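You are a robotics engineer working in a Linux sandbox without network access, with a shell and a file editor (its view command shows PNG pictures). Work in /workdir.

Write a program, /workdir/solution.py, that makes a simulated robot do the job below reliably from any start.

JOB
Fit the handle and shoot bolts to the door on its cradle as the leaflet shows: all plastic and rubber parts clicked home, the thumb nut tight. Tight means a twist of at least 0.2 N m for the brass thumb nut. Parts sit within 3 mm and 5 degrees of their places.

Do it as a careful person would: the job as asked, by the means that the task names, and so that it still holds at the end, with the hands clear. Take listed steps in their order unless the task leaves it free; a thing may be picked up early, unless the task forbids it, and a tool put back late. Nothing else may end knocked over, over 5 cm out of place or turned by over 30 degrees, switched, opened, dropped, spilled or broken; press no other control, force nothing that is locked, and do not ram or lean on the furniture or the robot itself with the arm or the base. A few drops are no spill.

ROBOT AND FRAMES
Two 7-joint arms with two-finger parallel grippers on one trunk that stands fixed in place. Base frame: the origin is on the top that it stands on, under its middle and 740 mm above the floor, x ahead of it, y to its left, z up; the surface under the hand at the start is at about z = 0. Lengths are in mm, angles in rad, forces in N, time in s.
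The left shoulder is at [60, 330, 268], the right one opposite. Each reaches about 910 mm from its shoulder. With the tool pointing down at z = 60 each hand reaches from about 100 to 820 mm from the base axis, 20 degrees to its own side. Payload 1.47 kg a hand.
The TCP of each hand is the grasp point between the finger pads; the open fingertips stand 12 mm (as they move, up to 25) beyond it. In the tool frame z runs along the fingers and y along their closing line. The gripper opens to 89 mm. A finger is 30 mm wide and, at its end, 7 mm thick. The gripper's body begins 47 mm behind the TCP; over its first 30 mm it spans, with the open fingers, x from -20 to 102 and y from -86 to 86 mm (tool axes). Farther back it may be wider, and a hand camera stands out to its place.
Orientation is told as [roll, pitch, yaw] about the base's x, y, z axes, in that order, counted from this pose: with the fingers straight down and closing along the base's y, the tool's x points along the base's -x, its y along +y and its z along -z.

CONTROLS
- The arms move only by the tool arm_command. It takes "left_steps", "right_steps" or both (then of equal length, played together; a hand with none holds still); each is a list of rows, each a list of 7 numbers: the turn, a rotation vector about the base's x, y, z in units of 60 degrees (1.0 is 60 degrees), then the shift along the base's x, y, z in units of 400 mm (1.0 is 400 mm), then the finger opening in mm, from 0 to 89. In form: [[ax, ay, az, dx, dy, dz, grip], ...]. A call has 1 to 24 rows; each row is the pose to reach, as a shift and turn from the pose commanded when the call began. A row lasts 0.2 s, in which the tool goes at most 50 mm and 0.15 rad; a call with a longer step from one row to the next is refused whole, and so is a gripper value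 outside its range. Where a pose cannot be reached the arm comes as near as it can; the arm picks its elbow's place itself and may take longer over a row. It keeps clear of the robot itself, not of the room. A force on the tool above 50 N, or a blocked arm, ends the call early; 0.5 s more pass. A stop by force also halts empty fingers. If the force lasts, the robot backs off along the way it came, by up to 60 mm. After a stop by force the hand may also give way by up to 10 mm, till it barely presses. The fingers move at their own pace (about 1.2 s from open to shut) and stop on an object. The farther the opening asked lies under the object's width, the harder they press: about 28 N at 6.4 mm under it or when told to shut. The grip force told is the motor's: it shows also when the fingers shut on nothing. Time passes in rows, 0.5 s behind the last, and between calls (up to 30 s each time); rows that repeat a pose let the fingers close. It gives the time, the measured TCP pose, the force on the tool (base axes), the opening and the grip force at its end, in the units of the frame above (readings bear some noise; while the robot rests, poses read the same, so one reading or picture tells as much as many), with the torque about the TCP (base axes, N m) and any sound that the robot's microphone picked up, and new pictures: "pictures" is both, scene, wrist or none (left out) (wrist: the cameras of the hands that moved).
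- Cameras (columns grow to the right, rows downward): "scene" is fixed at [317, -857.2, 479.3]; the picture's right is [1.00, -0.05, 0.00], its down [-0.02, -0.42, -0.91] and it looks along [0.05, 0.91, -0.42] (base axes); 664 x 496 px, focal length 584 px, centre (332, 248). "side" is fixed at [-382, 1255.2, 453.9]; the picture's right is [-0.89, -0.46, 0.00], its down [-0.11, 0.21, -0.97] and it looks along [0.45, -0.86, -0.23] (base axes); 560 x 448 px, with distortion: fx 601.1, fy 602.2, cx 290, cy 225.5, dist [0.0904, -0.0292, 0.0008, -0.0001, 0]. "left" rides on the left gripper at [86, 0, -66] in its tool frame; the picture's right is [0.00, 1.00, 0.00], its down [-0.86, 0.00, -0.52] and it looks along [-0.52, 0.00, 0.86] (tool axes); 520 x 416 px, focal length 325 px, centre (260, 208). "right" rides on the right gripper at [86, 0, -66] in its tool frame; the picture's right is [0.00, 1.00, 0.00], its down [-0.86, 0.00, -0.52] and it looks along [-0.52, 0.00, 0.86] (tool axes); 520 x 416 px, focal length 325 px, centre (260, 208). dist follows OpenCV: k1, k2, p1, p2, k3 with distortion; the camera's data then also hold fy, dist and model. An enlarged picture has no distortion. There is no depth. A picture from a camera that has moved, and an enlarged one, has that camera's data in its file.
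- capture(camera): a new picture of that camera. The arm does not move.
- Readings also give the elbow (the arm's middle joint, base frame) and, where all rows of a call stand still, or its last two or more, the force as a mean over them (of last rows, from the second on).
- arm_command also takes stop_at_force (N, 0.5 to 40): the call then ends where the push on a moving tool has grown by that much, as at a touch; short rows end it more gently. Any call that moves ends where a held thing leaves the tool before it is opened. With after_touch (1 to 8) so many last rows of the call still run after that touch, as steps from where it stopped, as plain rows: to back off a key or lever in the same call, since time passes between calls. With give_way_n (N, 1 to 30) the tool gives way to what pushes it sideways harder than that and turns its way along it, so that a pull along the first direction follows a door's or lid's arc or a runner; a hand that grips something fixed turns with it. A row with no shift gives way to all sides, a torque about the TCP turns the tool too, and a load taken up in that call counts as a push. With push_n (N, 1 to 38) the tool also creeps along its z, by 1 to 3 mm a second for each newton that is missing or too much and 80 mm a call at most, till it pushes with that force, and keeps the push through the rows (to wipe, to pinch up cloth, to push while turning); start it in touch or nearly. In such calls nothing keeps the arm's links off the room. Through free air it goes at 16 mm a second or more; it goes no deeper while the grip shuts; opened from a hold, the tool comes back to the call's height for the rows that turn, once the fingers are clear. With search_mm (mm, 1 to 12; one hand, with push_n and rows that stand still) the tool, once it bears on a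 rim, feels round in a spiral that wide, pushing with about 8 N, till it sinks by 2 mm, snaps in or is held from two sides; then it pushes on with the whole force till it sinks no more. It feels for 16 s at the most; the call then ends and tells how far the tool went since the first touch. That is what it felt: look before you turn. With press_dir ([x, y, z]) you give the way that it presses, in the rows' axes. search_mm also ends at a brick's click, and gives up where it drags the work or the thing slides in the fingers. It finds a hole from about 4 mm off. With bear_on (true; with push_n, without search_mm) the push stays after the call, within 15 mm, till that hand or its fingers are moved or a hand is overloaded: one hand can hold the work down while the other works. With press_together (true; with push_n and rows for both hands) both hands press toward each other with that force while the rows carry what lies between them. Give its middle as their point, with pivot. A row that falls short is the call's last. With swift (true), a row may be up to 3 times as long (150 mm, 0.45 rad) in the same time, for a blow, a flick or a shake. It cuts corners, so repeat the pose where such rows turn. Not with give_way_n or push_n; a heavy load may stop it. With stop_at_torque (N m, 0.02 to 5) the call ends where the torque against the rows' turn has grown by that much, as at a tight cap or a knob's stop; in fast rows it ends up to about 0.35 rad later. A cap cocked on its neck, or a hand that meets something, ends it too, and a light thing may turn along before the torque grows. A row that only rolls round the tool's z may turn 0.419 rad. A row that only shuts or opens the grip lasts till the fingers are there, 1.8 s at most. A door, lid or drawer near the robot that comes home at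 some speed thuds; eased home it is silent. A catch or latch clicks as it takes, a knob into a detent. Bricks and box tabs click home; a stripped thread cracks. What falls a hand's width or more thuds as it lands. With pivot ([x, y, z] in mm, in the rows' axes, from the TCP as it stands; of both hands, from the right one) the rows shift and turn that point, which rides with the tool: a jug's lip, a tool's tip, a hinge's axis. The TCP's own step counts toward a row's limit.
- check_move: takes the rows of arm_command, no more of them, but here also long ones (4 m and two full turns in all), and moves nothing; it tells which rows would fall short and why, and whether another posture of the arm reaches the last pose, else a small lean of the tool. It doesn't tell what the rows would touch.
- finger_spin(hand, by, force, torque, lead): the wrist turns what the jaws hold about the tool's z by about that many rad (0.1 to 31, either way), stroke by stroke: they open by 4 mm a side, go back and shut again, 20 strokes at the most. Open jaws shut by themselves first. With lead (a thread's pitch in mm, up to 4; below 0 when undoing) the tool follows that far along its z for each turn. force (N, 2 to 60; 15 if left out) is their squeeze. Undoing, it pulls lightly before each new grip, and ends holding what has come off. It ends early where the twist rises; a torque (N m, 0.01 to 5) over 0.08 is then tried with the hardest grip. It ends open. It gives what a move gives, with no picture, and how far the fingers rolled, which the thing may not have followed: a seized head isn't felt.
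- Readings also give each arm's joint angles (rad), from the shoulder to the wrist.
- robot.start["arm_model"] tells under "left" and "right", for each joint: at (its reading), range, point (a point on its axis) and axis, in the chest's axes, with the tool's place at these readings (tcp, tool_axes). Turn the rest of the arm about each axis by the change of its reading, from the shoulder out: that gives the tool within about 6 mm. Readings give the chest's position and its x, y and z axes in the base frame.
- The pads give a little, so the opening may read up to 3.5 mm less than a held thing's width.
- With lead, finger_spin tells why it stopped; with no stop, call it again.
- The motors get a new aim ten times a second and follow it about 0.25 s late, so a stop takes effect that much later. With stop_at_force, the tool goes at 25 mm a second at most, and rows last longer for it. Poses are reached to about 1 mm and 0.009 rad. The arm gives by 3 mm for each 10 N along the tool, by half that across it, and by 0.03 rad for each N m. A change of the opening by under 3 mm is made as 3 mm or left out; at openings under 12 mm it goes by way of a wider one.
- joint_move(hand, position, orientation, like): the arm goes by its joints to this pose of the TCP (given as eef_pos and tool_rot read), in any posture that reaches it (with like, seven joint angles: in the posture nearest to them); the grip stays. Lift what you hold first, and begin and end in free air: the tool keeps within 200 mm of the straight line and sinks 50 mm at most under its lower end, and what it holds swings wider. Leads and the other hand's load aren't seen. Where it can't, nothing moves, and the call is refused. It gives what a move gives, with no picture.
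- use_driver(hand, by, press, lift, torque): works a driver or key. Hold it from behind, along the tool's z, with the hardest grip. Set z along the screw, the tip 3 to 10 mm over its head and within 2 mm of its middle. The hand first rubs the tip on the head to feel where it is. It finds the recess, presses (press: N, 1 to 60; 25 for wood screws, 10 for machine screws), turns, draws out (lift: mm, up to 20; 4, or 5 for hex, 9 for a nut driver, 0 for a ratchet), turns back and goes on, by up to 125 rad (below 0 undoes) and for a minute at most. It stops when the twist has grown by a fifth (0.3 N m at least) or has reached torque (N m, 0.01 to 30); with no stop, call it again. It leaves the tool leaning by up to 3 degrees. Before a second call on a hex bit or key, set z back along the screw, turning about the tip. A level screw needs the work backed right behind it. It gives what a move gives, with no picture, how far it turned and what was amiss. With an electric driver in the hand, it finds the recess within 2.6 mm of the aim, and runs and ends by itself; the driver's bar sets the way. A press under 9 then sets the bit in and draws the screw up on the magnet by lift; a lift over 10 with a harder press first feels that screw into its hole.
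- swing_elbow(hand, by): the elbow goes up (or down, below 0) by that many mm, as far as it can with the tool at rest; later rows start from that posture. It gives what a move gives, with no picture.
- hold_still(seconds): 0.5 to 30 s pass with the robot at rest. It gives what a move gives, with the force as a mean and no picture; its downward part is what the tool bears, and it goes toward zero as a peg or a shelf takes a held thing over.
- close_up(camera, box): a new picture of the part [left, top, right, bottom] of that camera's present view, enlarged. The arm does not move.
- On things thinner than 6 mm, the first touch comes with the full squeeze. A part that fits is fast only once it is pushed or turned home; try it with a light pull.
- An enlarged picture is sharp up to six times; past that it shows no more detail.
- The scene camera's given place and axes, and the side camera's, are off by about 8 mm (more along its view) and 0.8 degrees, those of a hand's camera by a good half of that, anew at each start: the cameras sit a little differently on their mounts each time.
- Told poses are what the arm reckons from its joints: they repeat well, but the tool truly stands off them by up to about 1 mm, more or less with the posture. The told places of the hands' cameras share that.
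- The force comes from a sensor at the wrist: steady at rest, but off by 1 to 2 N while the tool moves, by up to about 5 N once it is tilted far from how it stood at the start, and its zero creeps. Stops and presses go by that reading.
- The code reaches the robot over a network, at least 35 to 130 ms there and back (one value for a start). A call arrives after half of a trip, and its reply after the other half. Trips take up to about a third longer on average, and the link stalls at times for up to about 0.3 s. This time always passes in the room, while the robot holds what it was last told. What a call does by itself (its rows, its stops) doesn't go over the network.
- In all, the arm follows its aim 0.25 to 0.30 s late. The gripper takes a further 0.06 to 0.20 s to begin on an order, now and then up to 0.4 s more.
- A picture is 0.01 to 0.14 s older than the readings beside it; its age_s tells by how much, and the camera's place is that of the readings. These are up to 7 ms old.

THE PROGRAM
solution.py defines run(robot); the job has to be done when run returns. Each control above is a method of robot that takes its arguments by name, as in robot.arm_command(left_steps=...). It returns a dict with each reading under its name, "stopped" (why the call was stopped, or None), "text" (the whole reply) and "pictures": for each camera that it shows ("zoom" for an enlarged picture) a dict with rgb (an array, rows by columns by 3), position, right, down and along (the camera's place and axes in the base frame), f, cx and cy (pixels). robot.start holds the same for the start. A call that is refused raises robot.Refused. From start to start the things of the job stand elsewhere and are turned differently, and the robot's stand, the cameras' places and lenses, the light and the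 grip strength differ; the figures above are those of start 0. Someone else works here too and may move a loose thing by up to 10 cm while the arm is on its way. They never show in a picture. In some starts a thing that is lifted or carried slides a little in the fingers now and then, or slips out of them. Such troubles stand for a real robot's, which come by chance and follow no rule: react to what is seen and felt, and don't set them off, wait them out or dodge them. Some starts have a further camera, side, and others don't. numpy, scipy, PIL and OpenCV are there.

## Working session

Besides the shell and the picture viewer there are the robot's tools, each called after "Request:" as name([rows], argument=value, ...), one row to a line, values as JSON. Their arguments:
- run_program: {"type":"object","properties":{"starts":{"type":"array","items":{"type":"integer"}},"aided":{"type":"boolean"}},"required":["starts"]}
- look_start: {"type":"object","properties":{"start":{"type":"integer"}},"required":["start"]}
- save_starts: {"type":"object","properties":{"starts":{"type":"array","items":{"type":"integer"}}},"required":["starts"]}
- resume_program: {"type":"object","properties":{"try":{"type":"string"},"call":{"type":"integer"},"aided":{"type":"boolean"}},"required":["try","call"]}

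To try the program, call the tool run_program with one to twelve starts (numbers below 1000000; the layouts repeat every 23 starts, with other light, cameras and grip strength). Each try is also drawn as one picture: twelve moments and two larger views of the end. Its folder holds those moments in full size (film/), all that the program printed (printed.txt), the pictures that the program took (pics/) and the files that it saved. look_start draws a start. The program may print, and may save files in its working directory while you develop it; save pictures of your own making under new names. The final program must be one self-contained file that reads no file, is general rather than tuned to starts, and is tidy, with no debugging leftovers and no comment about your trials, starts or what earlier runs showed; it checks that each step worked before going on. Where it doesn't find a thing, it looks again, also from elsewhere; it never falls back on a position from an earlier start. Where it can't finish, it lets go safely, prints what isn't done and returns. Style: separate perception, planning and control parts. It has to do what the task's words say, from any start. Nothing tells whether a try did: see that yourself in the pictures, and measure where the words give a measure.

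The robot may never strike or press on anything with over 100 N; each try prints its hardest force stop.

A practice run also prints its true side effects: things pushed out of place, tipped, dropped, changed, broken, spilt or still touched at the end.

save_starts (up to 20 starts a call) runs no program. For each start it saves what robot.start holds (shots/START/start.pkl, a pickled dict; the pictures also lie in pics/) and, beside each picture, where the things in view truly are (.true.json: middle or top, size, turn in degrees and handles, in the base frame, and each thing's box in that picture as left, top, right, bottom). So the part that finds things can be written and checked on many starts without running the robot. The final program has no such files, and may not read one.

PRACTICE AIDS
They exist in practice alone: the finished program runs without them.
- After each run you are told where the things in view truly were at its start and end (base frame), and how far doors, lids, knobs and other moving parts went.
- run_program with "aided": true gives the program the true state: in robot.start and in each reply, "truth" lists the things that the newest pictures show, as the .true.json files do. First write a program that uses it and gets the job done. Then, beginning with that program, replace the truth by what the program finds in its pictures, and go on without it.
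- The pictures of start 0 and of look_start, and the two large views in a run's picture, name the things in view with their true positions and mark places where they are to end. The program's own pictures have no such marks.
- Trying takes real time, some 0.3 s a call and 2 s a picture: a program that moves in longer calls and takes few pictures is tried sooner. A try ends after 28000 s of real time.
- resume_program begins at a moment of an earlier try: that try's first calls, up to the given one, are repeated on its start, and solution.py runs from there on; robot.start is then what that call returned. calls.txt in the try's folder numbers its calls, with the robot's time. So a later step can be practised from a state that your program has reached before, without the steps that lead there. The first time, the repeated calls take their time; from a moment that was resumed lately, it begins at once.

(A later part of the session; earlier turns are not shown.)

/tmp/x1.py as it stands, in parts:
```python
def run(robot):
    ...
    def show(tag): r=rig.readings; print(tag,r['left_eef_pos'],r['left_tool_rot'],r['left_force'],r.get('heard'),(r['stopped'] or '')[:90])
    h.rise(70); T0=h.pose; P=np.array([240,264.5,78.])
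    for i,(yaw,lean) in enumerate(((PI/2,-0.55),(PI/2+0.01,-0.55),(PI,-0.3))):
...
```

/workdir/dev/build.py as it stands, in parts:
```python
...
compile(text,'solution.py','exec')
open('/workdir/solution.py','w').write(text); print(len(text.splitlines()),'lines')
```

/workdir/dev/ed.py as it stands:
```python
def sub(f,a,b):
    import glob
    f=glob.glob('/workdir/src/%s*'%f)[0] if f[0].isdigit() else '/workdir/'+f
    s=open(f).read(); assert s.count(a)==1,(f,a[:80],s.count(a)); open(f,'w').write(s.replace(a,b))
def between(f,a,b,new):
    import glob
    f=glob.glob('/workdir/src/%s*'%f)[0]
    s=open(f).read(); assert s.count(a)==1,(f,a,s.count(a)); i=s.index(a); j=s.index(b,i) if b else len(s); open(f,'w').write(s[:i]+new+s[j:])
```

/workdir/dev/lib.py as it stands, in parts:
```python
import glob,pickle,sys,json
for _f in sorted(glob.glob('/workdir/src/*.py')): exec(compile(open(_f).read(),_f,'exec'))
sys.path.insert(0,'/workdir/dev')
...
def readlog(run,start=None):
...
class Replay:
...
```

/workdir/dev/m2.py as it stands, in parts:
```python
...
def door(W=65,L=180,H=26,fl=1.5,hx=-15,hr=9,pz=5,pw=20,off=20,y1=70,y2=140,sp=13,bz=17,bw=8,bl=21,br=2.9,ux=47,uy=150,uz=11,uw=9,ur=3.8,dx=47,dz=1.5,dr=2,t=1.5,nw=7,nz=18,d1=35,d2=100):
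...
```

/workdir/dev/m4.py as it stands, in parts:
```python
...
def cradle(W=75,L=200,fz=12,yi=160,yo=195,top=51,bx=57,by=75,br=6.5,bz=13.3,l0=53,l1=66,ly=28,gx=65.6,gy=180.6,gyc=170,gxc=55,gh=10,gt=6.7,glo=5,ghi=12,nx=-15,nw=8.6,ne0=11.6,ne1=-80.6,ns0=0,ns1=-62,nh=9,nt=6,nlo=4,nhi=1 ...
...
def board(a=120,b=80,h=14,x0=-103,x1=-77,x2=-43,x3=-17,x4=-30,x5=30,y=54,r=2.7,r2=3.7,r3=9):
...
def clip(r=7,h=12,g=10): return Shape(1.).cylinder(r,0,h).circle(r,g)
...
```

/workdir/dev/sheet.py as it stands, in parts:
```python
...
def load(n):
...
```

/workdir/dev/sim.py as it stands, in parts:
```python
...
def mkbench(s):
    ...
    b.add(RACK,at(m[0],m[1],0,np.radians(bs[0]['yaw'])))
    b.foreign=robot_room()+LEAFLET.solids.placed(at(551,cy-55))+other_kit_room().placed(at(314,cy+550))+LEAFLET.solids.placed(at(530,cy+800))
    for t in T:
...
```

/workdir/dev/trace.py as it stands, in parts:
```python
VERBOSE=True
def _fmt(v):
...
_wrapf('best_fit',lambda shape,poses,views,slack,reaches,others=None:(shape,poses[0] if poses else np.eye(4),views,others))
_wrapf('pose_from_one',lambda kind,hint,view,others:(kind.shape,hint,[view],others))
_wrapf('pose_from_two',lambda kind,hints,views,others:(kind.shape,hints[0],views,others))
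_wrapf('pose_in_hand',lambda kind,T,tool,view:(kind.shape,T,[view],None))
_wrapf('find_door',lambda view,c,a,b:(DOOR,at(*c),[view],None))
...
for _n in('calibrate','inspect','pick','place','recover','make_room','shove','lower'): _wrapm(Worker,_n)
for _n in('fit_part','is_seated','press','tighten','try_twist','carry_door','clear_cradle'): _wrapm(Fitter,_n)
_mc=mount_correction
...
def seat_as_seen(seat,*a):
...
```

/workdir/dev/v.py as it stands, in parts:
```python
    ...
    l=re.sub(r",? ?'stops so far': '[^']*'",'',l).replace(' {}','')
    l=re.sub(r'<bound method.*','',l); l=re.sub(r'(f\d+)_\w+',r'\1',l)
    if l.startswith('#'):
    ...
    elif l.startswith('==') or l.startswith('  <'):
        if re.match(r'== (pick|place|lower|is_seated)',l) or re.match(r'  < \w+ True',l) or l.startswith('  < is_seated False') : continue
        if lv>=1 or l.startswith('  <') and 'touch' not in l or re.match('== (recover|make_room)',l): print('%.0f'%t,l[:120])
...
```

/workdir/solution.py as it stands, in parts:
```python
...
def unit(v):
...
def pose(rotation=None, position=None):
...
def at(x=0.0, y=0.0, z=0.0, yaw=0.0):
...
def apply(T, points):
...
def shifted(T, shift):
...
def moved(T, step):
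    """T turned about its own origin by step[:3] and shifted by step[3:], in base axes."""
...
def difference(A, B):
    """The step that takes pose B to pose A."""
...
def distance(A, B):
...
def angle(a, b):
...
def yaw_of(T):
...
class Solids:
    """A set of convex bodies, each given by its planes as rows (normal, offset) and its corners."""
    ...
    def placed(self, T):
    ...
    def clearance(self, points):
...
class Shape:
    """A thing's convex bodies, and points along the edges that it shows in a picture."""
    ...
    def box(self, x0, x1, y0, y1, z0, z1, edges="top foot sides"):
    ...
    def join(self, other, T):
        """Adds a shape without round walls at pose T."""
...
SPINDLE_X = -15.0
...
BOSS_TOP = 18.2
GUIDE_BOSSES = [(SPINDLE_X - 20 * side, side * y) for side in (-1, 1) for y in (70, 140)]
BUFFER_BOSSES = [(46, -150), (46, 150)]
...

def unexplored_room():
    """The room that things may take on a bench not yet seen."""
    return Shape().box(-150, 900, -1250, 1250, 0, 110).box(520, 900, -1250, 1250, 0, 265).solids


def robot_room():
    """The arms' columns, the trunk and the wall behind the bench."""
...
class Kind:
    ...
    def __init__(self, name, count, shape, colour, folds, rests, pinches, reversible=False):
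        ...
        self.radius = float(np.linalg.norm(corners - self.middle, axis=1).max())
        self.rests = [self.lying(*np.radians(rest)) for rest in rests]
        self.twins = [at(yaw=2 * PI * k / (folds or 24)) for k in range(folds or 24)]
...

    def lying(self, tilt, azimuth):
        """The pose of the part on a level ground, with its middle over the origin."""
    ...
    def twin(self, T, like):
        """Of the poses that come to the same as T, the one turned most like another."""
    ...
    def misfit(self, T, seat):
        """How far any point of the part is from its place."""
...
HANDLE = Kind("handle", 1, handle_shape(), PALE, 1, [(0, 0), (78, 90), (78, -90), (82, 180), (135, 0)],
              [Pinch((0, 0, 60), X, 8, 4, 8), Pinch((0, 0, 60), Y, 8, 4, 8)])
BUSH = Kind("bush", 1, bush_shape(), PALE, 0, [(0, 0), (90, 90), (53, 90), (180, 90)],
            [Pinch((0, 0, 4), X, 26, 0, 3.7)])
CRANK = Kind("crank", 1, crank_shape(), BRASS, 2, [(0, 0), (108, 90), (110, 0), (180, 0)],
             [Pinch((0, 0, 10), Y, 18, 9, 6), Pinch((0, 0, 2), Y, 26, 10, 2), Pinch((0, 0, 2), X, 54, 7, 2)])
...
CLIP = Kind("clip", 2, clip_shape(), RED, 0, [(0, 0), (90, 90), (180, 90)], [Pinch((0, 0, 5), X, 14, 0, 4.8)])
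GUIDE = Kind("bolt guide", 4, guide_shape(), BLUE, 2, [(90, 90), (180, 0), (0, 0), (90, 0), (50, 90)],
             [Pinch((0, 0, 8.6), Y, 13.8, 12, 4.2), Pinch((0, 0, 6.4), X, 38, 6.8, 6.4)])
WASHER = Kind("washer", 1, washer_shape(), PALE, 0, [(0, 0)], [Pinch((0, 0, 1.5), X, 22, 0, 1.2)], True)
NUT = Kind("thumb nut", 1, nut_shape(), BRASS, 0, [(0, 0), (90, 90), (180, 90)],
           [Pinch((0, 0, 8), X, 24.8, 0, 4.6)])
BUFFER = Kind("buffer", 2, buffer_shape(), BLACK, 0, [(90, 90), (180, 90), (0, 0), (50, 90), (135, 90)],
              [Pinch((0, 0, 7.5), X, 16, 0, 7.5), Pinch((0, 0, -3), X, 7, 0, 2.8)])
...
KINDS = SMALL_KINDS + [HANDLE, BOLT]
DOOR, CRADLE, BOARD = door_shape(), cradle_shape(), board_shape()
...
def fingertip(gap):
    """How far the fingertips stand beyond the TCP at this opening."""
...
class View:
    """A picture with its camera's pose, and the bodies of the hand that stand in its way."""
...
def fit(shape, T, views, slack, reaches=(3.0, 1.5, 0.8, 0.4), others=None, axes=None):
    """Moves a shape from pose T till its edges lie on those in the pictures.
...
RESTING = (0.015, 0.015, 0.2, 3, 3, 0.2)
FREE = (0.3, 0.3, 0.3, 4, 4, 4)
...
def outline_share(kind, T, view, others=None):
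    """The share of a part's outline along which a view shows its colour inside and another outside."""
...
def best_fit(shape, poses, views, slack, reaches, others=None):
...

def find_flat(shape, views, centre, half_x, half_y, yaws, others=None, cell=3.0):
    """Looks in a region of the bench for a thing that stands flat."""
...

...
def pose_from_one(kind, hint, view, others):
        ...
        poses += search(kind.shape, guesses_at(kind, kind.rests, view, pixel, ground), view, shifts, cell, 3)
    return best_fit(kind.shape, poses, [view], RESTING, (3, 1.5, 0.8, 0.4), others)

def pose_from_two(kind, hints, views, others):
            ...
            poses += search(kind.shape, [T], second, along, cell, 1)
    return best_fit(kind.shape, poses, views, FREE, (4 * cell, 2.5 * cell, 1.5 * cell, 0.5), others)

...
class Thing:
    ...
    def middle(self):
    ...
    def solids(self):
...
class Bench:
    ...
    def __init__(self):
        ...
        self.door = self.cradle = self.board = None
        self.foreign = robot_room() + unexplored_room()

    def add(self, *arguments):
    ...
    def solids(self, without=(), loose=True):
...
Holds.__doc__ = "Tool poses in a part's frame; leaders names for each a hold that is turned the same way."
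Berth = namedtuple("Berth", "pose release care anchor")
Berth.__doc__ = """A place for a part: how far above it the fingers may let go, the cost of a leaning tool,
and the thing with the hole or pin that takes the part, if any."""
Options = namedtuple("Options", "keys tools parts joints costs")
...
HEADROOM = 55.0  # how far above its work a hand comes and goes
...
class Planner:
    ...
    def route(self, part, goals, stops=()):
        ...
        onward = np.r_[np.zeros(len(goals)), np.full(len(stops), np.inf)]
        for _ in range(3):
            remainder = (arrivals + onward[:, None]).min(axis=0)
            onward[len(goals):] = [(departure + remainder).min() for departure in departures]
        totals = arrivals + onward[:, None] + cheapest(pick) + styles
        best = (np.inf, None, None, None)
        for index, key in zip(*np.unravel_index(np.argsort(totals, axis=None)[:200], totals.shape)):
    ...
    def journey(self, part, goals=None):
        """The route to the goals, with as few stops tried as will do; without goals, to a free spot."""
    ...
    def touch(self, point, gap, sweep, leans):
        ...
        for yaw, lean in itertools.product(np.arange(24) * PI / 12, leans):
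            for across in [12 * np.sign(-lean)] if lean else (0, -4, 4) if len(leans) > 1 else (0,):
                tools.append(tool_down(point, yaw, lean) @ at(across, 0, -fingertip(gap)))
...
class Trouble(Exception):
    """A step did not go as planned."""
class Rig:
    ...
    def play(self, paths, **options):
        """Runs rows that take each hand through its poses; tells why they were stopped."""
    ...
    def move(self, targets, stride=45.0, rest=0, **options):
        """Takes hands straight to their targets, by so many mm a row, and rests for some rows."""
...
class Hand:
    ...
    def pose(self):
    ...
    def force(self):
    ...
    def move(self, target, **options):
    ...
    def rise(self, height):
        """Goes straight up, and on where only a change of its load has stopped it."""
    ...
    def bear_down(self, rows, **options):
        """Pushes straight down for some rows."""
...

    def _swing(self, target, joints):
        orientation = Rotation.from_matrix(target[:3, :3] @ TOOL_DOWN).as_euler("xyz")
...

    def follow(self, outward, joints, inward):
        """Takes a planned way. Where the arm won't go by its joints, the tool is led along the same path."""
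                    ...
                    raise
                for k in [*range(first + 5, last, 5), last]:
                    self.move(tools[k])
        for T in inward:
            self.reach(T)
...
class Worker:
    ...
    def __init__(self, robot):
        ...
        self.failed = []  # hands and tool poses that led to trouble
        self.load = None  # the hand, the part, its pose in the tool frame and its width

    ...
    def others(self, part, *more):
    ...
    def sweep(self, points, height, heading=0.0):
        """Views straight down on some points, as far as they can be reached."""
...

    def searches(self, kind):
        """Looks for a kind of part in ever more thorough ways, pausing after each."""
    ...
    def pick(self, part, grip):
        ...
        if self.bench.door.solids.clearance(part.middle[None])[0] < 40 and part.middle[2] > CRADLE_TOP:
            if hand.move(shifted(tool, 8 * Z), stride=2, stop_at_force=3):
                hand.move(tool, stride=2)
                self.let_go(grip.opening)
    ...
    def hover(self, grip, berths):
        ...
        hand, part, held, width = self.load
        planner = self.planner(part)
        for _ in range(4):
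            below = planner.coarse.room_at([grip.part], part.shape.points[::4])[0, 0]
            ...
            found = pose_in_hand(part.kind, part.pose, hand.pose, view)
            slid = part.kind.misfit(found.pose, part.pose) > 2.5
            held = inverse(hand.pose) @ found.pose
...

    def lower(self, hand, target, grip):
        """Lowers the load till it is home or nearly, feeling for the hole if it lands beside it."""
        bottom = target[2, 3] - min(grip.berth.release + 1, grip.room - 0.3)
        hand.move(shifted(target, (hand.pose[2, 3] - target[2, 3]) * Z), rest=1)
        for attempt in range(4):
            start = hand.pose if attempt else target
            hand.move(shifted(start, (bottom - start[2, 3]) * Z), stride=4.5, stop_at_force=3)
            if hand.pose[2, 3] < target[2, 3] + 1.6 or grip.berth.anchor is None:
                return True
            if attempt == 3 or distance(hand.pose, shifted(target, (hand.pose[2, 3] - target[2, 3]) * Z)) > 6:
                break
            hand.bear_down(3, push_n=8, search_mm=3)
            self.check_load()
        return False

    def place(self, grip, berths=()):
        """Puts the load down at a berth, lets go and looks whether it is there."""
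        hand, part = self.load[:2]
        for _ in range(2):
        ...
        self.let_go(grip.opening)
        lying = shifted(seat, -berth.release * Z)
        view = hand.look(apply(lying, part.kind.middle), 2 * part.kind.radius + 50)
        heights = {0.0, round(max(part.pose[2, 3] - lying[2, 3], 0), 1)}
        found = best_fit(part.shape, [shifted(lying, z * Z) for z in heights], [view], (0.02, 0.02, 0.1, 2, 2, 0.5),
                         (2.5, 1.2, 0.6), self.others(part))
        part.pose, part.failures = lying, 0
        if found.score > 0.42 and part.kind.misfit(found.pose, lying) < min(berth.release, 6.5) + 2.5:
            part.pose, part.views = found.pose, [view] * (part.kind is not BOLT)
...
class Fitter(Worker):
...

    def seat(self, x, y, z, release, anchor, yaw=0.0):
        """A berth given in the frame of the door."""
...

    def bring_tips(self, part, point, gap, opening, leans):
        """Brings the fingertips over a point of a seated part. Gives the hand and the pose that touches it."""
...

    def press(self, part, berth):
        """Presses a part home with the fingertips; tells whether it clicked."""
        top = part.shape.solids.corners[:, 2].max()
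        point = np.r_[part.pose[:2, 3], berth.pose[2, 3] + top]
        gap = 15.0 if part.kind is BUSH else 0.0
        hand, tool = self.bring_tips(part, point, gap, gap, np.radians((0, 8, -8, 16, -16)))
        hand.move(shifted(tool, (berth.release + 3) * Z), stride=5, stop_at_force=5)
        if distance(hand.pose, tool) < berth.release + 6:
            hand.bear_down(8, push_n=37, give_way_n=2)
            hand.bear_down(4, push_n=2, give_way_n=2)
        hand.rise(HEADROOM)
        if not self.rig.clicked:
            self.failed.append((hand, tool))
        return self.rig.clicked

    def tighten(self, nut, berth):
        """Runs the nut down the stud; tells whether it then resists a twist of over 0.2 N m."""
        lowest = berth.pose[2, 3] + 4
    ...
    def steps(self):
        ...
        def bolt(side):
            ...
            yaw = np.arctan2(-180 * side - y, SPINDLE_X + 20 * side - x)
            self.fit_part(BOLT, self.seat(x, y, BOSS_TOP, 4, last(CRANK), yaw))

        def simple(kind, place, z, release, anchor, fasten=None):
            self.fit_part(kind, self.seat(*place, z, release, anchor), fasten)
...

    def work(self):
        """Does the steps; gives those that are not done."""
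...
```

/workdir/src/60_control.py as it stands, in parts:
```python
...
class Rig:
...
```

View /tmp/a.png

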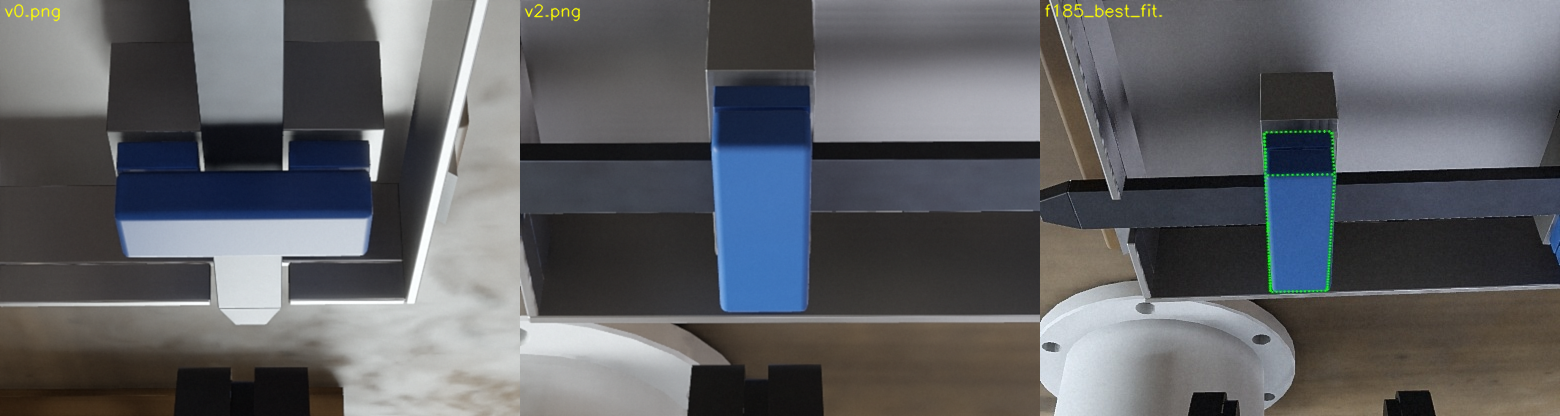

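```bash
cd /workdir/dev && python - <<'EOF'
from lib import *
L=readlog(21,0); st=L[0][2]; print(np.array(st['arm_model']['left']['range']).T)
rig=Rig(Replay(L)); k=rig.hands[0].kinematics
for i in (550,551,552,658,659,660,661): print(i,L[i][2]['left_joint angles'],L[i][2]['left_eef_pos'],L[i][2]['left_tool_rot'])
for x,lean in((252,-.14),(243,-.14),(230,-.14),(240,0),(232,0),(240,-.28),(232,-.28),(240,-.42)):
  for z in(108,90):
    q,r=k.solve(tool_down((x,262,z),2.878,lean)); print(x,lean,z,q[0],r)
EOF
```

```text
[[-3.05 -2.02 -3.05 -0.05 -3.05 -1.66 -3.05]
 [ 3.05  2.06  3.05  3.16  3.05  3.11  3.05]]
550 [0.59, -0.75, 0.073, 3.032, 0.059, 0.853, 2.431] [241.7, 194.0, 107.6] [0.009, -0.003, -1.314]
551 [0.588, -0.771, 0.075, 3.037, 0.063, 0.881, 2.429] [236.7, 197.3, 107.8] [0.0, 0.005, -1.314]
552 [0.572, -0.894, 0.075, 2.929, 0.059, 1.115, 2.421] [235.3, 198.4, 160.3] [-0.003, 0.01, -1.314]
658 [0.34, -0.707, 0.0, 2.965, 0.01, 1.021, 0.072] [252.1, 260.1, 112.3] [-0.002, -0.14, 2.88]
659 [0.335, -0.7, -0.005, 2.978, 0.01, 0.988, 0.063] [254.7, 260.6, 108.0] [0.004, -0.124, 2.878]
660 [0.333, -0.71, -0.003, 2.981, 0.007, 0.997, 0.063] [253.5, 262.2, 108.7] [-0.002, -0.126, 2.876]
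661 [0.332, -0.824, 0.0, 2.873, 0.009, 1.215, 0.063] [254.2, 261.4, 162.4] [0.0, -0.124, 2.877]
252 -0.14 108 [ 0.33 -0.7   0.    2.98  0.01  1.01  0.06] [0.37]
252 -0.14 90 [ 0.33 -0.64  0.    3.    0.01  0.92  0.06] [0.31]
243 -0.14 108 [ 0.34 -0.75  0.    3.    0.01  1.03  0.07] [0.32]
243 -0.14 90 [ 0.34 -0.69  0.    3.03  0.01  0.94  0.07] [0.26]
230 -0.14 108 [ 0.36 -0.82  0.    3.03  0.02  1.07  0.09] [0.25]
230 -0.14 90 [ 0.36 -0.76  0.    3.07  0.02  0.98  0.09] [0.19]
240 0 108 [ 0.36 -0.98  0.    3.12  0.    1.    0.1 ] [0.07]
240 0 90 [ 0.36 -0.92  0.    3.16  0.    0.9   0.1 ] [0.01]
232 0 108 [ 0.38 -1.04  0.    3.14  0.    1.04  0.11] [0.03]
232 0 90 [ 0.38 -0.98  0.    3.18  0.    0.94  0.11] [-0.04]
240 -0.28 108 [ 0.34 -0.58  0.    2.9   0.02  1.1   0.06] [0.52]
240 -0.28 90 [ 0.34 -0.53  0.    2.92  0.02  1.02  0.06] [0.47]
232 -0.28 108 [ 0.35 -0.62  0.    2.92  0.03  1.12  0.07] [0.48]
232 -0.28 90 [ 0.35 -0.56  0.    2.95  0.03  1.04  0.07] [0.42]
240 -0.42 108 [ 0.33 -0.42  0.    2.79  0.03  1.19  0.05] [0.74]
240 -0.42 90 [ 0.33 -0.36  0.    2.81  0.03  1.11  0.05] [0.69]
```

```bash
cd /workdir && python - <<'EOF'
import glob
s=open('/tmp/x1.py').read(); s=s[:s.index('    h.rise(70)')]+'''    h.rise(10); P=np.array([239.5,264.3,85.]); out=unit(np.array([180,-66,0.]))
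    for k,(lean,across) in enumerate(((-.14,-12),(-.28,-12),(-.14,-15),(-.14,-9))):
        T=tool_down(P,2.878,lean)@at(across,0,-fingertip(0))
        h.move(shifted(T,15*Z)); h.move(shifted(T,3.5*Z),stride=5,stop_at_force=5); show('over')
        h.bear_down(8,push_n=37,give_way_n=2); show('press')
        if k%2==0: h.move(shifted(h.pose,37*(0.25*out+0.5*Z)),stride=7); show('ease')
        h.rise(30); show('rise')
'''
open('/workdir/solution.py','w').write(''.join(open(f).read() for f in sorted(glob.glob('/workdir/src/*.py')))+s)
EOF
```

```text
(no output)
```

Request:
resume_program(try="021_start0", call=658)

```text
start 0: the program ran to its end; ended at 1111 s after 19 calls; force stops 0; side effects: none; picture: runs/024_start0/film.png
truly, at the start (base frame, mm): door handle middle [325.0, 511.0, 43.0], turned 21.0 degrees; loft door panel middle [448.0, 110.0, 13.0], turned -90.0 degrees; bolt crank middle [226.0, 416.0, 8.0], turned -103.0 degrees; shoot bolt middle [394.0, 435.0, 19.0], turned 0.0 degrees; shoot bolt middle [394.0, 389.0, 19.0], turned 0.0 degrees; spindle washer middle [394.0, -122.0, 23.0], turned -90.0 degrees; spindle bush middle [458.0, -162.0, 7.0], turned 166.0 degrees; push-on clip middle [297.0, -106.0, 20.0], turned 164.0 degrees; door buffer middle [116.0, 16.0, 8.0], turned 140.0 degrees; push-on clip middle [294.0, -357.0, 6.0], turned -27.0 degrees; door buffer middle [616.0, -235.0, 8.0], turned 57.0 degrees; bolt guide middle [224.0, -319.0, 7.0], turned -156.0 degrees; bolt guide middle [81.0, -98.0, 7.0], turned -98.0 degrees; bolt guide middle [424.0, -320.0, 7.0], turned -133.0 degrees; bolt guide middle [382.0, -269.0, 7.0], turned -118.0 degrees; brass thumb nut middle [457.0, -234.0, 7.0], turned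 94.0 degrees
truly, at the end (base frame, mm): door handle middle [260.0, 93.0, 55.0], turned -90.0 degrees; loft door panel middle [278.0, 125.0, 65.0], turned -90.0 degrees; bolt crank middle [260.0, 125.0, 74.0], turned 85.0 degrees; shoot bolt middle [279.0, 28.0, 72.0], turned -90.0 degrees; shoot bolt middle [240.0, 221.0, 72.0], turned 90.0 degrees; spindle washer middle [387.0, -127.0, 23.0], turned -91.0 degrees; spindle bush middle [259.0, 125.0, 60.0], turned 161.0 degrees; push-on clip middle [280.0, 123.0, 80.0], turned -142.0 degrees; door buffer middle [116.0, 16.0, 8.0], turned 140.0 degrees; push-on clip middle [240.0, 126.0, 80.0], turned 24.0 degrees; door buffer middle [616.0, -235.0, 8.0], turned 57.0 degrees; bolt guide middle [279.0, 55.0, 73.0], turned -89.0 degrees; bolt guide middle [239.0, 195.0, 73.0], turned -90.0 degrees; bolt guide middle [239.0, 265.0, 73.0], turned 90.0 degrees; bolt guide middle [279.0, -15.0, 73.0], turned 90.0 degrees; brass thumb nut middle [457.0, -234.0, 7.0], turned 94.0 degrees
over [231.6, 266.5, 115.5] [0.007, -0.138, 2.878] [0.2, -0.5, -0.3] None 
press [230.7, 266.9, 108.7] [0.002, -0.1, 2.882] [-6.7, 3.2, 39.6] snap 
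ease [232.0, 266.6, 109.6] [0.002, -0.131, 2.88] [-0.6, -0.2, 1.3] None 
rise [231.6, 266.9, 139.4] [0.002, -0.129, 2.881] [0.6, -0.7, -0.2] None 
over [234.4, 265.5, 116.1] [-0.005, -0.279, 2.878] [0.2, -0.3, -0.3] None 
press [233.8, 265.7, 110.2] [-0.004, -0.267, 2.876] [-5.8, 1.7, 39.8] None 
rise [226.1, 268.6, 124.2] [-0.003, -0.288, 2.878] [0.5, -0.6, -0.8] None 
over [228.4, 266.8, 115.0] [0.004, -0.139, 2.878] [0.5, -0.6, -0.2] None 
press [227.2, 267.1, 108.4] [0.002, -0.096, 2.878] [-4.8, -0.9, 36.2] None 
ease [228.0, 266.8, 109.5] [0.0, -0.127, 2.878] [1.0, -0.6, 0.4] None 
rise [227.6, 267.2, 139.4] [0.0, -0.125, 2.878] [0.4, -0.5, -0.4] None 
over [234.2, 264.8, 114.7] [0.0, -0.136, 2.878] [0.6, -0.4, -0.3] None 
press [233.8, 265.0, 108.7] [-0.002, -0.096, 2.878] [-2.5, -0.6, 35.0] None 
rise [225.4, 267.7, 120.7] [-0.005, -0.126, 2.878] [0.2, -0.5, -0.3] None
```

```bash
cd /workdir/dev
cat > /tmp/e2.py <<'EOF'
from ed import *
# shapes
sub('20','''def unexplored_room():''','''def next_bench_room():
    """The room that the things on the bench to the right take, with y counted from the cradle."""
    return Shape().box(140, 760, -1500, -610, 0, 85).box(280, 760, -1500, -710, 0, 165).solids


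def unexplored_room():''')
sub('20','s.box(-150, 900, -1250, 1250, 0, 110)' if 0 else 'Shape().box(-150, 900, -1250, 1250, 0, 110)','Shape().box(-150, 900, -1250, 1250, 0, 165)')
sub('20','''        self.rests = [''','''        self.tolerance = 2.3 + 0.02 * self.radius  # how well the pictures tell the place of its far ends
        self.rests = [''')
sub('35','''        self.foreign = robot_room()
''','''        self.foreign = robot_room() + next_bench_room().placed(at(y=y))
''')
sub('dev/sim.py','b.foreign=robot_room()+','b.foreign=robot_room()+next_bench_room().placed(at(y=cy))+')
# ranking
sub('35','''def find_flat(''','''def likeliest(kind, poses, views, slack, reaches, others):
    """Of the fits of a part that begin at some poses, the one that edges, colour and room bear out best."""
    def weight(found):
        share = np.mean([outline_share(kind, found.pose, view, others) for view in views])
        sunk = np.mean(others.clearance(apply(found.pose, kind.shape.points)) < -1.5)
        shown = found.seen / (found.seen + 2 * kind.radius * len(views))
        return found.score * (0.6 + share) * shown * max(1 - 5 * sunk, 0.6)

    return max((fit(kind.shape, T, views, slack, reaches, others) for T in poses), key=weight)


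def find_flat(''')
sub('35','return best_fit(kind.shape, poses, [view], RESTING, (3, 1.5, 0.8, 0.4), others)','return likeliest(kind, poses, [view], RESTING, (3, 1.5, 0.8, 0.4), others)')
sub('35','return best_fit(kind.shape, poses, views, FREE, (4 * cell, 2.5 * cell, 1.5 * cell, 0.5), others)','return likeliest(kind, poses, views, FREE, (4 * cell, 2.5 * cell, 1.5 * cell, 0.5), others)')
# planner
sub('45','[12 * np.sign(-lean)]','[12 * np.sign(lean)]')
sub('45','''Berth = namedtuple("Berth", "pose release care anchor")
Berth.__doc__ = """A place for a part: how far above it the fingers may let go, the cost of a leaning tool,
and the thing with the hole or pin that takes the part, if any."""''','''Berth = namedtuple("Berth", "pose release care anchor perch", defaults=[0.0])
Berth.__doc__ = """A place for a part: how far above it the fingers may let go, the cost of a leaning tool,
the thing with the hole or pin that takes the part, if any, and how high the part rests till it is made fast."""''')
# control
sub('60','''                for k in [*range(first + 5, last, 5), last]:
                    self.move(tools[k])
''','''                self.lead(tools[first + 1:last + 1])
''')
sub('60','''    def follow(self, outward''','''    def lead(self, tools):
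        """Takes the tool through a line of poses that lie close together."""
        path = [self.pose]
        for T in tools:
            step = difference(T, path[-1])
            count = int(max(np.linalg.norm(step[:3]) / 0.12, np.linalg.norm(step[3:]) / 40)) + 1
            path += [moved(path[-1], step * (k + 1) / count) for k in range(count)]
        for k in range(1, len(path), 18):
            stopped = self.rig.play({self: path[k:k + 18]})
            if stopped:
                raise Trouble(f"the {self.name} arm was stopped: {stopped}")

    def follow(self, outward''')
sub('60','''    def _swing(self''','''    def change_push(self, newtons):
        """Presses down so much harder, or less, making up for how the arm yields: upward and outward."""
        outward = unit((self.pose[:3, 3] - self.kinematics.shoulder) * (1, 1, 0))
        self.move(shifted(self.pose, -newtons * (0.25 * outward + 0.5 * Z)), stride=7 if newtons < 0 else 2)

    def _swing(self''')
# job
sub('70','''            if hand.move(shifted(tool, 8 * Z), stride=2, stop_at_force=3):
                hand.move(tool, stride=2)''','''            for _ in range(3):
                hand.move(shifted(tool, 9 * Z), stride=2, stop_at_force=4)
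                if hand.pose[2, 3] > tool[2, 3] + 4:
                    break
            else:''')
sub('70','slid = part.kind.misfit(found.pose, part.pose) > 2.5','slid = part.kind.misfit(found.pose, part.pose) > part.kind.tolerance')
between('70','    def lower(self','    def place(self','''    def lower(self, hand, target, grip):
        """Lowers the load till it is home or nearly. Where it catches, the hand yields, then feels for the hole."""
        bottom = target[2, 3] - min(grip.berth.release + 1, grip.room - 0.3)
        hand.move(shifted(target, (hand.pose[2, 3] - target[2, 3]) * Z), rest=1)
        hand.move(shifted(target, (bottom - target[2, 3]) * Z), stride=4.5, stop_at_force=3)
        for push in ({"push_n": 6, "give_way_n": 1.5}, *[{"push_n": 8, "search_mm": 3}] * 3):
            height = hand.pose[2, 3] - target[2, 3]
            if height < 1.6 or grip.berth.anchor is None or distance(hand.pose, shifted(target, height * Z)) > 6:
                break
            self.board_moved |= grip.berth.anchor is self.bench.board
            hand.bear_down(4, **push)
            hand.change_push(-max(hand.force[2], 0))
            self.check_load()
            if hand.pose[2, 3] > target[2, 3] + 1.6:
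                hand.move(shifted(hand.pose, (bottom - hand.pose[2, 3]) * Z), stride=4.5, stop_at_force=3)
        return hand.pose[2, 3] < target[2, 3] + 1.6 or grip.berth.anchor is None

''')
sub('70','''        lying = shifted(seat, -berth.release * Z)
''','''        lying = shifted(seat, (berth.perch - berth.release) * Z)
''')
sub('70','''        heights = {0.0, round(max(part.pose[2, 3] - lying[2, 3], 0), 1)}
        found = best_fit(part.shape, [shifted(lying, z * Z) for z in heights], [view], (0.02, 0.02, 0.1, 2, 2, 0.5),
                         (2.5, 1.2, 0.6), self.others(part))
''','''        found = fit(part.shape, lying, [view], (0.02, 0.02, 0.1, 2, 2, 0.5), (2.5, 1.2, 0.6), self.others(part))
''')
sub('70','''        if found.score > 0.42 and part.kind.misfit(found.pose, lying) < min(berth.release, 6.5) + 2.5:''','''        if found.score > 0.42 and part.kind.misfit(found.pose, lying) < 5:''')
sub('70','''        self.load = None  # the hand''','''        self.board_moved = False
        self.load = None  # the hand''')
sub('70','''    def searches(self, kind):''','''    def see_board(self):
        """Looks again where the kit board lies, if it may have been dragged."""
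        board, moved, self.board_moved = self.bench.board, self.board_moved, False
        if moved:
            views = self.sweep([board.middle], 340)
            yaws = yaw_of(board.pose) + np.array([-0.06, 0, 0.06])
            found = find_flat(BOARD, views, board.middle, 24, 24, yaws, self.bench.solids([board]), cell=2.0)
            if found.score > 0.3:
                board.pose = found.pose

    def searches(self, kind):''')
sub('70','''        planner = self.planner(part)
        cost, first, second = planner.journey(part, goals)''','''        self.see_board()
        planner = self.planner(part)
        _, first, second = planner.journey(part, goals)''')
between('70','    def seat(self, x, y','    def bring_tips(','''    def seat(self, x, y, z, release, anchor, perch=0.0, yaw=0.0):
        """A berth given in the frame of the door."""
        return Berth(self.bench.door.pose @ at(x, y, z, yaw), release, self.CARE, anchor, perch)

    def seat_under(self, part, berth):
        """A berth's pose as the views of a part show it, if they show the part at home or perched there."""
        kind = part.kind
        if np.linalg.norm(part.middle - apply(berth.pose, kind.middle)) > 15:
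            return None
        seat = seat_as_seen(berth.pose, berth.anchor, part.views, self.others(part, berth.anchor) + part.solids)
        sight = part.middle - part.views[0].eye  # a single view doesn't tell how far off the part is
        for height in (0, berth.perch):
            rise = np.clip(apply(seat, kind.middle)[2] + height - part.middle[2], -2.5, 2.5) * (len(part.views) == 1)
            if kind.misfit(shifted(part.pose, rise * sight / sight[2]), shifted(seat, height * Z)) < kind.tolerance:
                return seat
        return None

    def fit_part(self, kind, berth, fasten=None):
        """Brings a part to its seat and makes it fast there."""
        tries, fast = 0, False
        for _ in self.attempts(24, f"fitting a {kind.name}"):
            try:
                part = self.find(kind, apply(berth.pose, kind.middle))
                seat = self.seat_under(part, berth)
                if seat is None or tries >= 2:
                    self.rig.clicked, tries = False, 0
                    fast = not self.carry(part, [berth]) and seat is not None
                    if not fast:
                        continue
                tries += 1
                if fasten is None or fasten(part, berth._replace(pose=seat)) or (fast and kind is not NUT):
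                    break
                part.views = []
            except Trouble as trouble:
                print(trouble)
        part.loose = False
        part.pose = part.pose if kind is CRANK else kind.twin(seat, part.pose)

''')
between('70','    def press(self, part, berth):','    def tighten(','''    def press(self, part, berth):
        """Presses a part home with the fingertips; tells whether it clicked."""
        point = apply(berth.pose, part.shape.solids.corners[:, 2].max() * Z)
        gap = 15.0 if part.kind is BUSH else 0.0
        hand, tool = self.bring_tips(part, point, gap, gap, np.radians((0,) if gap else (0, 8, -8, 16, -16)))
        hand.move(shifted(tool, (berth.perch + 3.5) * Z), stride=5, stop_at_force=5)
        if distance(hand.pose, tool) < berth.perch + 6:
            hand.bear_down(8, push_n=37, give_way_n=2)
            if not self.rig.clicked:
                hand.change_push(43 - max(hand.force[2], 35))
            hand.change_push(-max(hand.force[2], 0))
        hand.rise(HEADROOM)
        if not self.rig.clicked:
            self.failed.append((hand, tool))
        return self.rig.clicked

''')
sub('70','self.seat(x, y, BOSS_TOP, 4, last(CRANK), yaw)','self.seat(x, y, BOSS_TOP, 4, last(CRANK), yaw=yaw)')
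between('70','        def simple(kind','    def work(self):','''        def lay(kind, z, release, anchor):
            self.fit_part(kind, self.seat(*hub, z, release, anchor))

        def click(kind, place, z, anchor):
            self.fit_part(kind, self.seat(*place, z, 2.5, anchor, perch=1.7), self.press)

        def nut():
            self.fit_part(NUT, self.seat(*hub, 33, 6.5, last(WASHER), perch=6), self.tighten)

        hub = (SPINDLE_X, 0)
        yield "look at the bench", self.explore
        yield "put the handle into its nest", handle
        yield "lay the door on the cradle", self.lay_door
        yield "click the bush home", lambda: click(BUSH, hub, 6, last(HANDLE))
        yield "put the crank on the spindle", lambda: lay(CRANK, 14, 0.5, last(HANDLE))
        for side in (-1, 1):
            yield "put a shoot bolt on its pin", lambda side=side: bolt(side)
        for side in (-1, 1):
            yield "click a clip home", lambda side=side: click(CLIP, pin(side), 22, last(CRANK))
        for boss in GUIDE_BOSSES:
            yield "click a bolt guide home", lambda boss=boss: click(GUIDE, boss, BOSS_TOP, bench.door)
        yield "put the washer on", lambda: lay(WASHER, 30, 1, last(CRANK))
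        yield "tighten the thumb nut", nut
        for boss in BUFFER_BOSSES:
            yield "click a buffer home", lambda boss=boss: click(BUFFER, boss, 12, bench.door)

''')
sub('dev/trace.py',"'is_seated'","'seat_under'")
sub('dev/v.py',"== (pick|place|lower|is_seated)","== (pick|place|lower|seat_under)")
sub('dev/v.py',"l.startswith('  < is_seated False')","l.startswith('  < seat_under')")
sub('dev/v.py',"    l=re.sub(r'<bound","""    l=re.sub(r",? ?'hardest press of[^']*': '[^']*'",'',l).replace(' {}','').replace("'stop_at_force'",'saf').replace("'press_dir': [0, 0, -1], ",'').replace('it sank and bears again, or is held from two sides','sank').replace('bolt guide','guide'); l=re.sub(r'<bound""")
EOF
PYTHONPATH=. python /tmp/e2.py && cat > dump.py <<'EOF'
"""dump.py RUN START: replays a run with its own solution.py; saves the inputs of the pose functions to /workdir/dev/cases/"""
import sys,os,pickle,contextlib,io
from lib import readlog,Replay,glob
run,st=int(sys.argv[1]),int(sys.argv[2])
src=open('/workdir/runs/%03d_start%d/solution.py'%(run,st)).read(); G={}
exec(src[:src.index('VERBOSE=True')],G); out=[]; rp=Replay(readlog(run,st))
def pack(a):
    if isinstance(a,G['View']): return ('view',a.camera,a.told,a.pose,a.f,a.centre,a.rgb,a.blockers.bodies)
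    if isinstance(a,G['Solids']): return ('solids',a.bodies)
    if isinstance(a,G['Kind']): return ('kind',a.name)
    if isinstance(a,list): return [pack(x) for x in a]
    return a
for n in('pose_from_one','pose_from_two','pose_in_hand'):
    def g(*a,f=G[n],n=n):
        r=f(*a); out.append((n,rp.n,[pack(x) for x in a],tuple(r))); return r
    G[n]=g
try:
    with contextlib.redirect_stdout(io.StringIO()): G['run'](rp)
except rp.End as e: print(e)
os.makedirs('cases',exist_ok=True); pickle.dump(out,open('cases/%d_%d.pkl'%(run,st),'wb')); print(len(out),rp.n)
EOF
cat > cases.py <<'EOF'
"""cases.py NAME... : reruns dumped pose calls with the present source; prints those that change"""
from lib import *
def un(a):
    if isinstance(a,list): return [un(x) for x in a]
    if isinstance(a,tuple):
        if a[0]=='kind': return next(k for k in KINDS if k.name==a[1])
        if a[0]=='solids': return Solids(a[1])
        v=View.__new__(View); _,v.camera,v.told,v.pose,v.f,v.centre,v.rgb,b=a; v.size=np.array(v.rgb.shape[1::-1]); v.blockers=Solids(b); v._blurred={}; v._fields={}; return v
    return a
def d(k,f): return '%s y%.0f t%.0f s%.2f n%d'%(apply(f[0],k.middle).round(1).tolist(),np.degrees(yaw_of(f[0])),np.degrees(angle(f[0][:3,2],Z)),f[1],f[2])
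def cases(name): return [(n,c,[un(x) for x in a],r) for n,c,a,r in pickle.load(open('/workdir/dev/cases/%s.pkl'%name,'rb'))]
if __name__=='__main__':
  for name in sys.argv[1:]:
    for n,c,a,r in cases(name):
        f=globals()[n](*a); k=a[0]
        if k.misfit(f.pose,r[0])>1.5: print(name,c,n[5:],k.name,d(k,r),'->',d(k,f))
EOF
(python dump.py 21 0 & python dump.py 21 4; wait); (python cases.py 21_0 > /tmp/c0.txt & python cases.py 21_4 | head -12; wait; cat /tmp/c0.txt)
```

```text
78 840
68 538
21_4 249 from_one shoot bolt [203.4, -319.9, 55.9] y90 t0 s0.67 n178 -> [239.9, -280.9, 71.7] y90 t0 s0.57 n196
21_4 251 from_two shoot bolt [203.4, -318.7, 55.1] y90 t5 s0.69 n219 -> [239.8, -280.7, 72.4] y90 t2 s0.65 n424
21_4 298 from_one shoot bolt [204.0, -320.9, 55.9] y90 t0 s0.69 n136 -> [241.2, -279.3, 76.8] y90 t0 s0.53 n209
21_4 300 from_two shoot bolt [203.9, -320.4, 58.7] y90 t3 s0.71 n146 -> [241.3, -278.2, 76.5] y90 t2 s0.49 n440
21_4 304 from_two shoot bolt [211.1, -348.3, 63.4] y-90 t20 s0.43 n442 -> [210.9, -303.5, 64.0] y-90 t19 s0.40 n419
21_4 346 from_one shoot bolt [350.1, -378.5, 1.9] y-90 t0 s0.98 n56 -> [347.6, -381.1, 13.9] y90 t0 s0.97 n53
21_4 386 from_one shoot bolt [346.5, -372.7, 13.9] y-89 t0 s0.46 n166 -> [347.3, -433.4, 22.9] y90 t0 s0.38 n271
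21_4 388 from_two shoot bolt [336.5, -413.6, -16.8] y92 t20 s0.59 n139 -> [346.5, -380.5, 69.1] y90 t12 s0.31 n496
21_4 392 from_two shoot bolt [345.6, -282.4, 0.2] y90 t10 s0.64 n207 -> [345.9, -306.3, -0.7] y90 t17 s0.61 n207
21_4 394 from_one shoot bolt [360.6, -294.5, 1.9] y90 t0 s0.94 n40 -> [360.5, -327.7, 1.9] y90 t0 s0.90 n42
21_4 396 from_two shoot bolt [352.1, -282.7, 8.0] y87 t21 s0.55 n208 -> [357.0, -307.4, 13.6] y90 t30 s0.52 n342
21_4 402 from_one shoot bolt [356.3, -481.9, 1.9] y-90 t0 s0.96 n30 -> [355.5, -459.6, 4.9] y90 t0 s0.95 n30
21_0 197 from_one shoot bolt [244.9, 221.9, 54.5] y90 t0 s0.73 n109 -> [239.6, 217.1, 71.7] y90 t0 s0.64 n219
21_0 223 from_one shoot bolt [285.6, 29.8, 54.1] y-90 t0 s0.72 n110 -> [280.2, 28.0, 71.9] y-90 t180 s0.63 n226
21_0 247 from_one shoot bolt [286.6, 29.4, 54.0] y-90 t0 s0.72 n114 -> [281.0, 27.2, 71.8] y-90 t0 s0.61 n223
21_0 271 from_one shoot bolt [286.3, 30.8, 53.7] y-90 t0 s0.77 n108 -> [280.4, 29.7, 71.9] y-90 t0 s0.60 n231
21_0 295 from_one shoot bolt [285.4, 32.4, 53.9] y-90 t0 s0.76 n112 -> [279.9, 30.5, 71.6] y-90 t180 s0.69 n217
21_0 663 from_one washer [385.3, -125.6, 15.2] y0 t0 s0.67 n129 -> [386.2, -126.9, 22.2] y0 t0 s0.64 n158
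21_0 665 from_one washer [385.4, -125.8, 15.2] y0 t0 s0.66 n133 -> [386.5, -127.7, 22.2] y-0 t0 s0.63 n155
```

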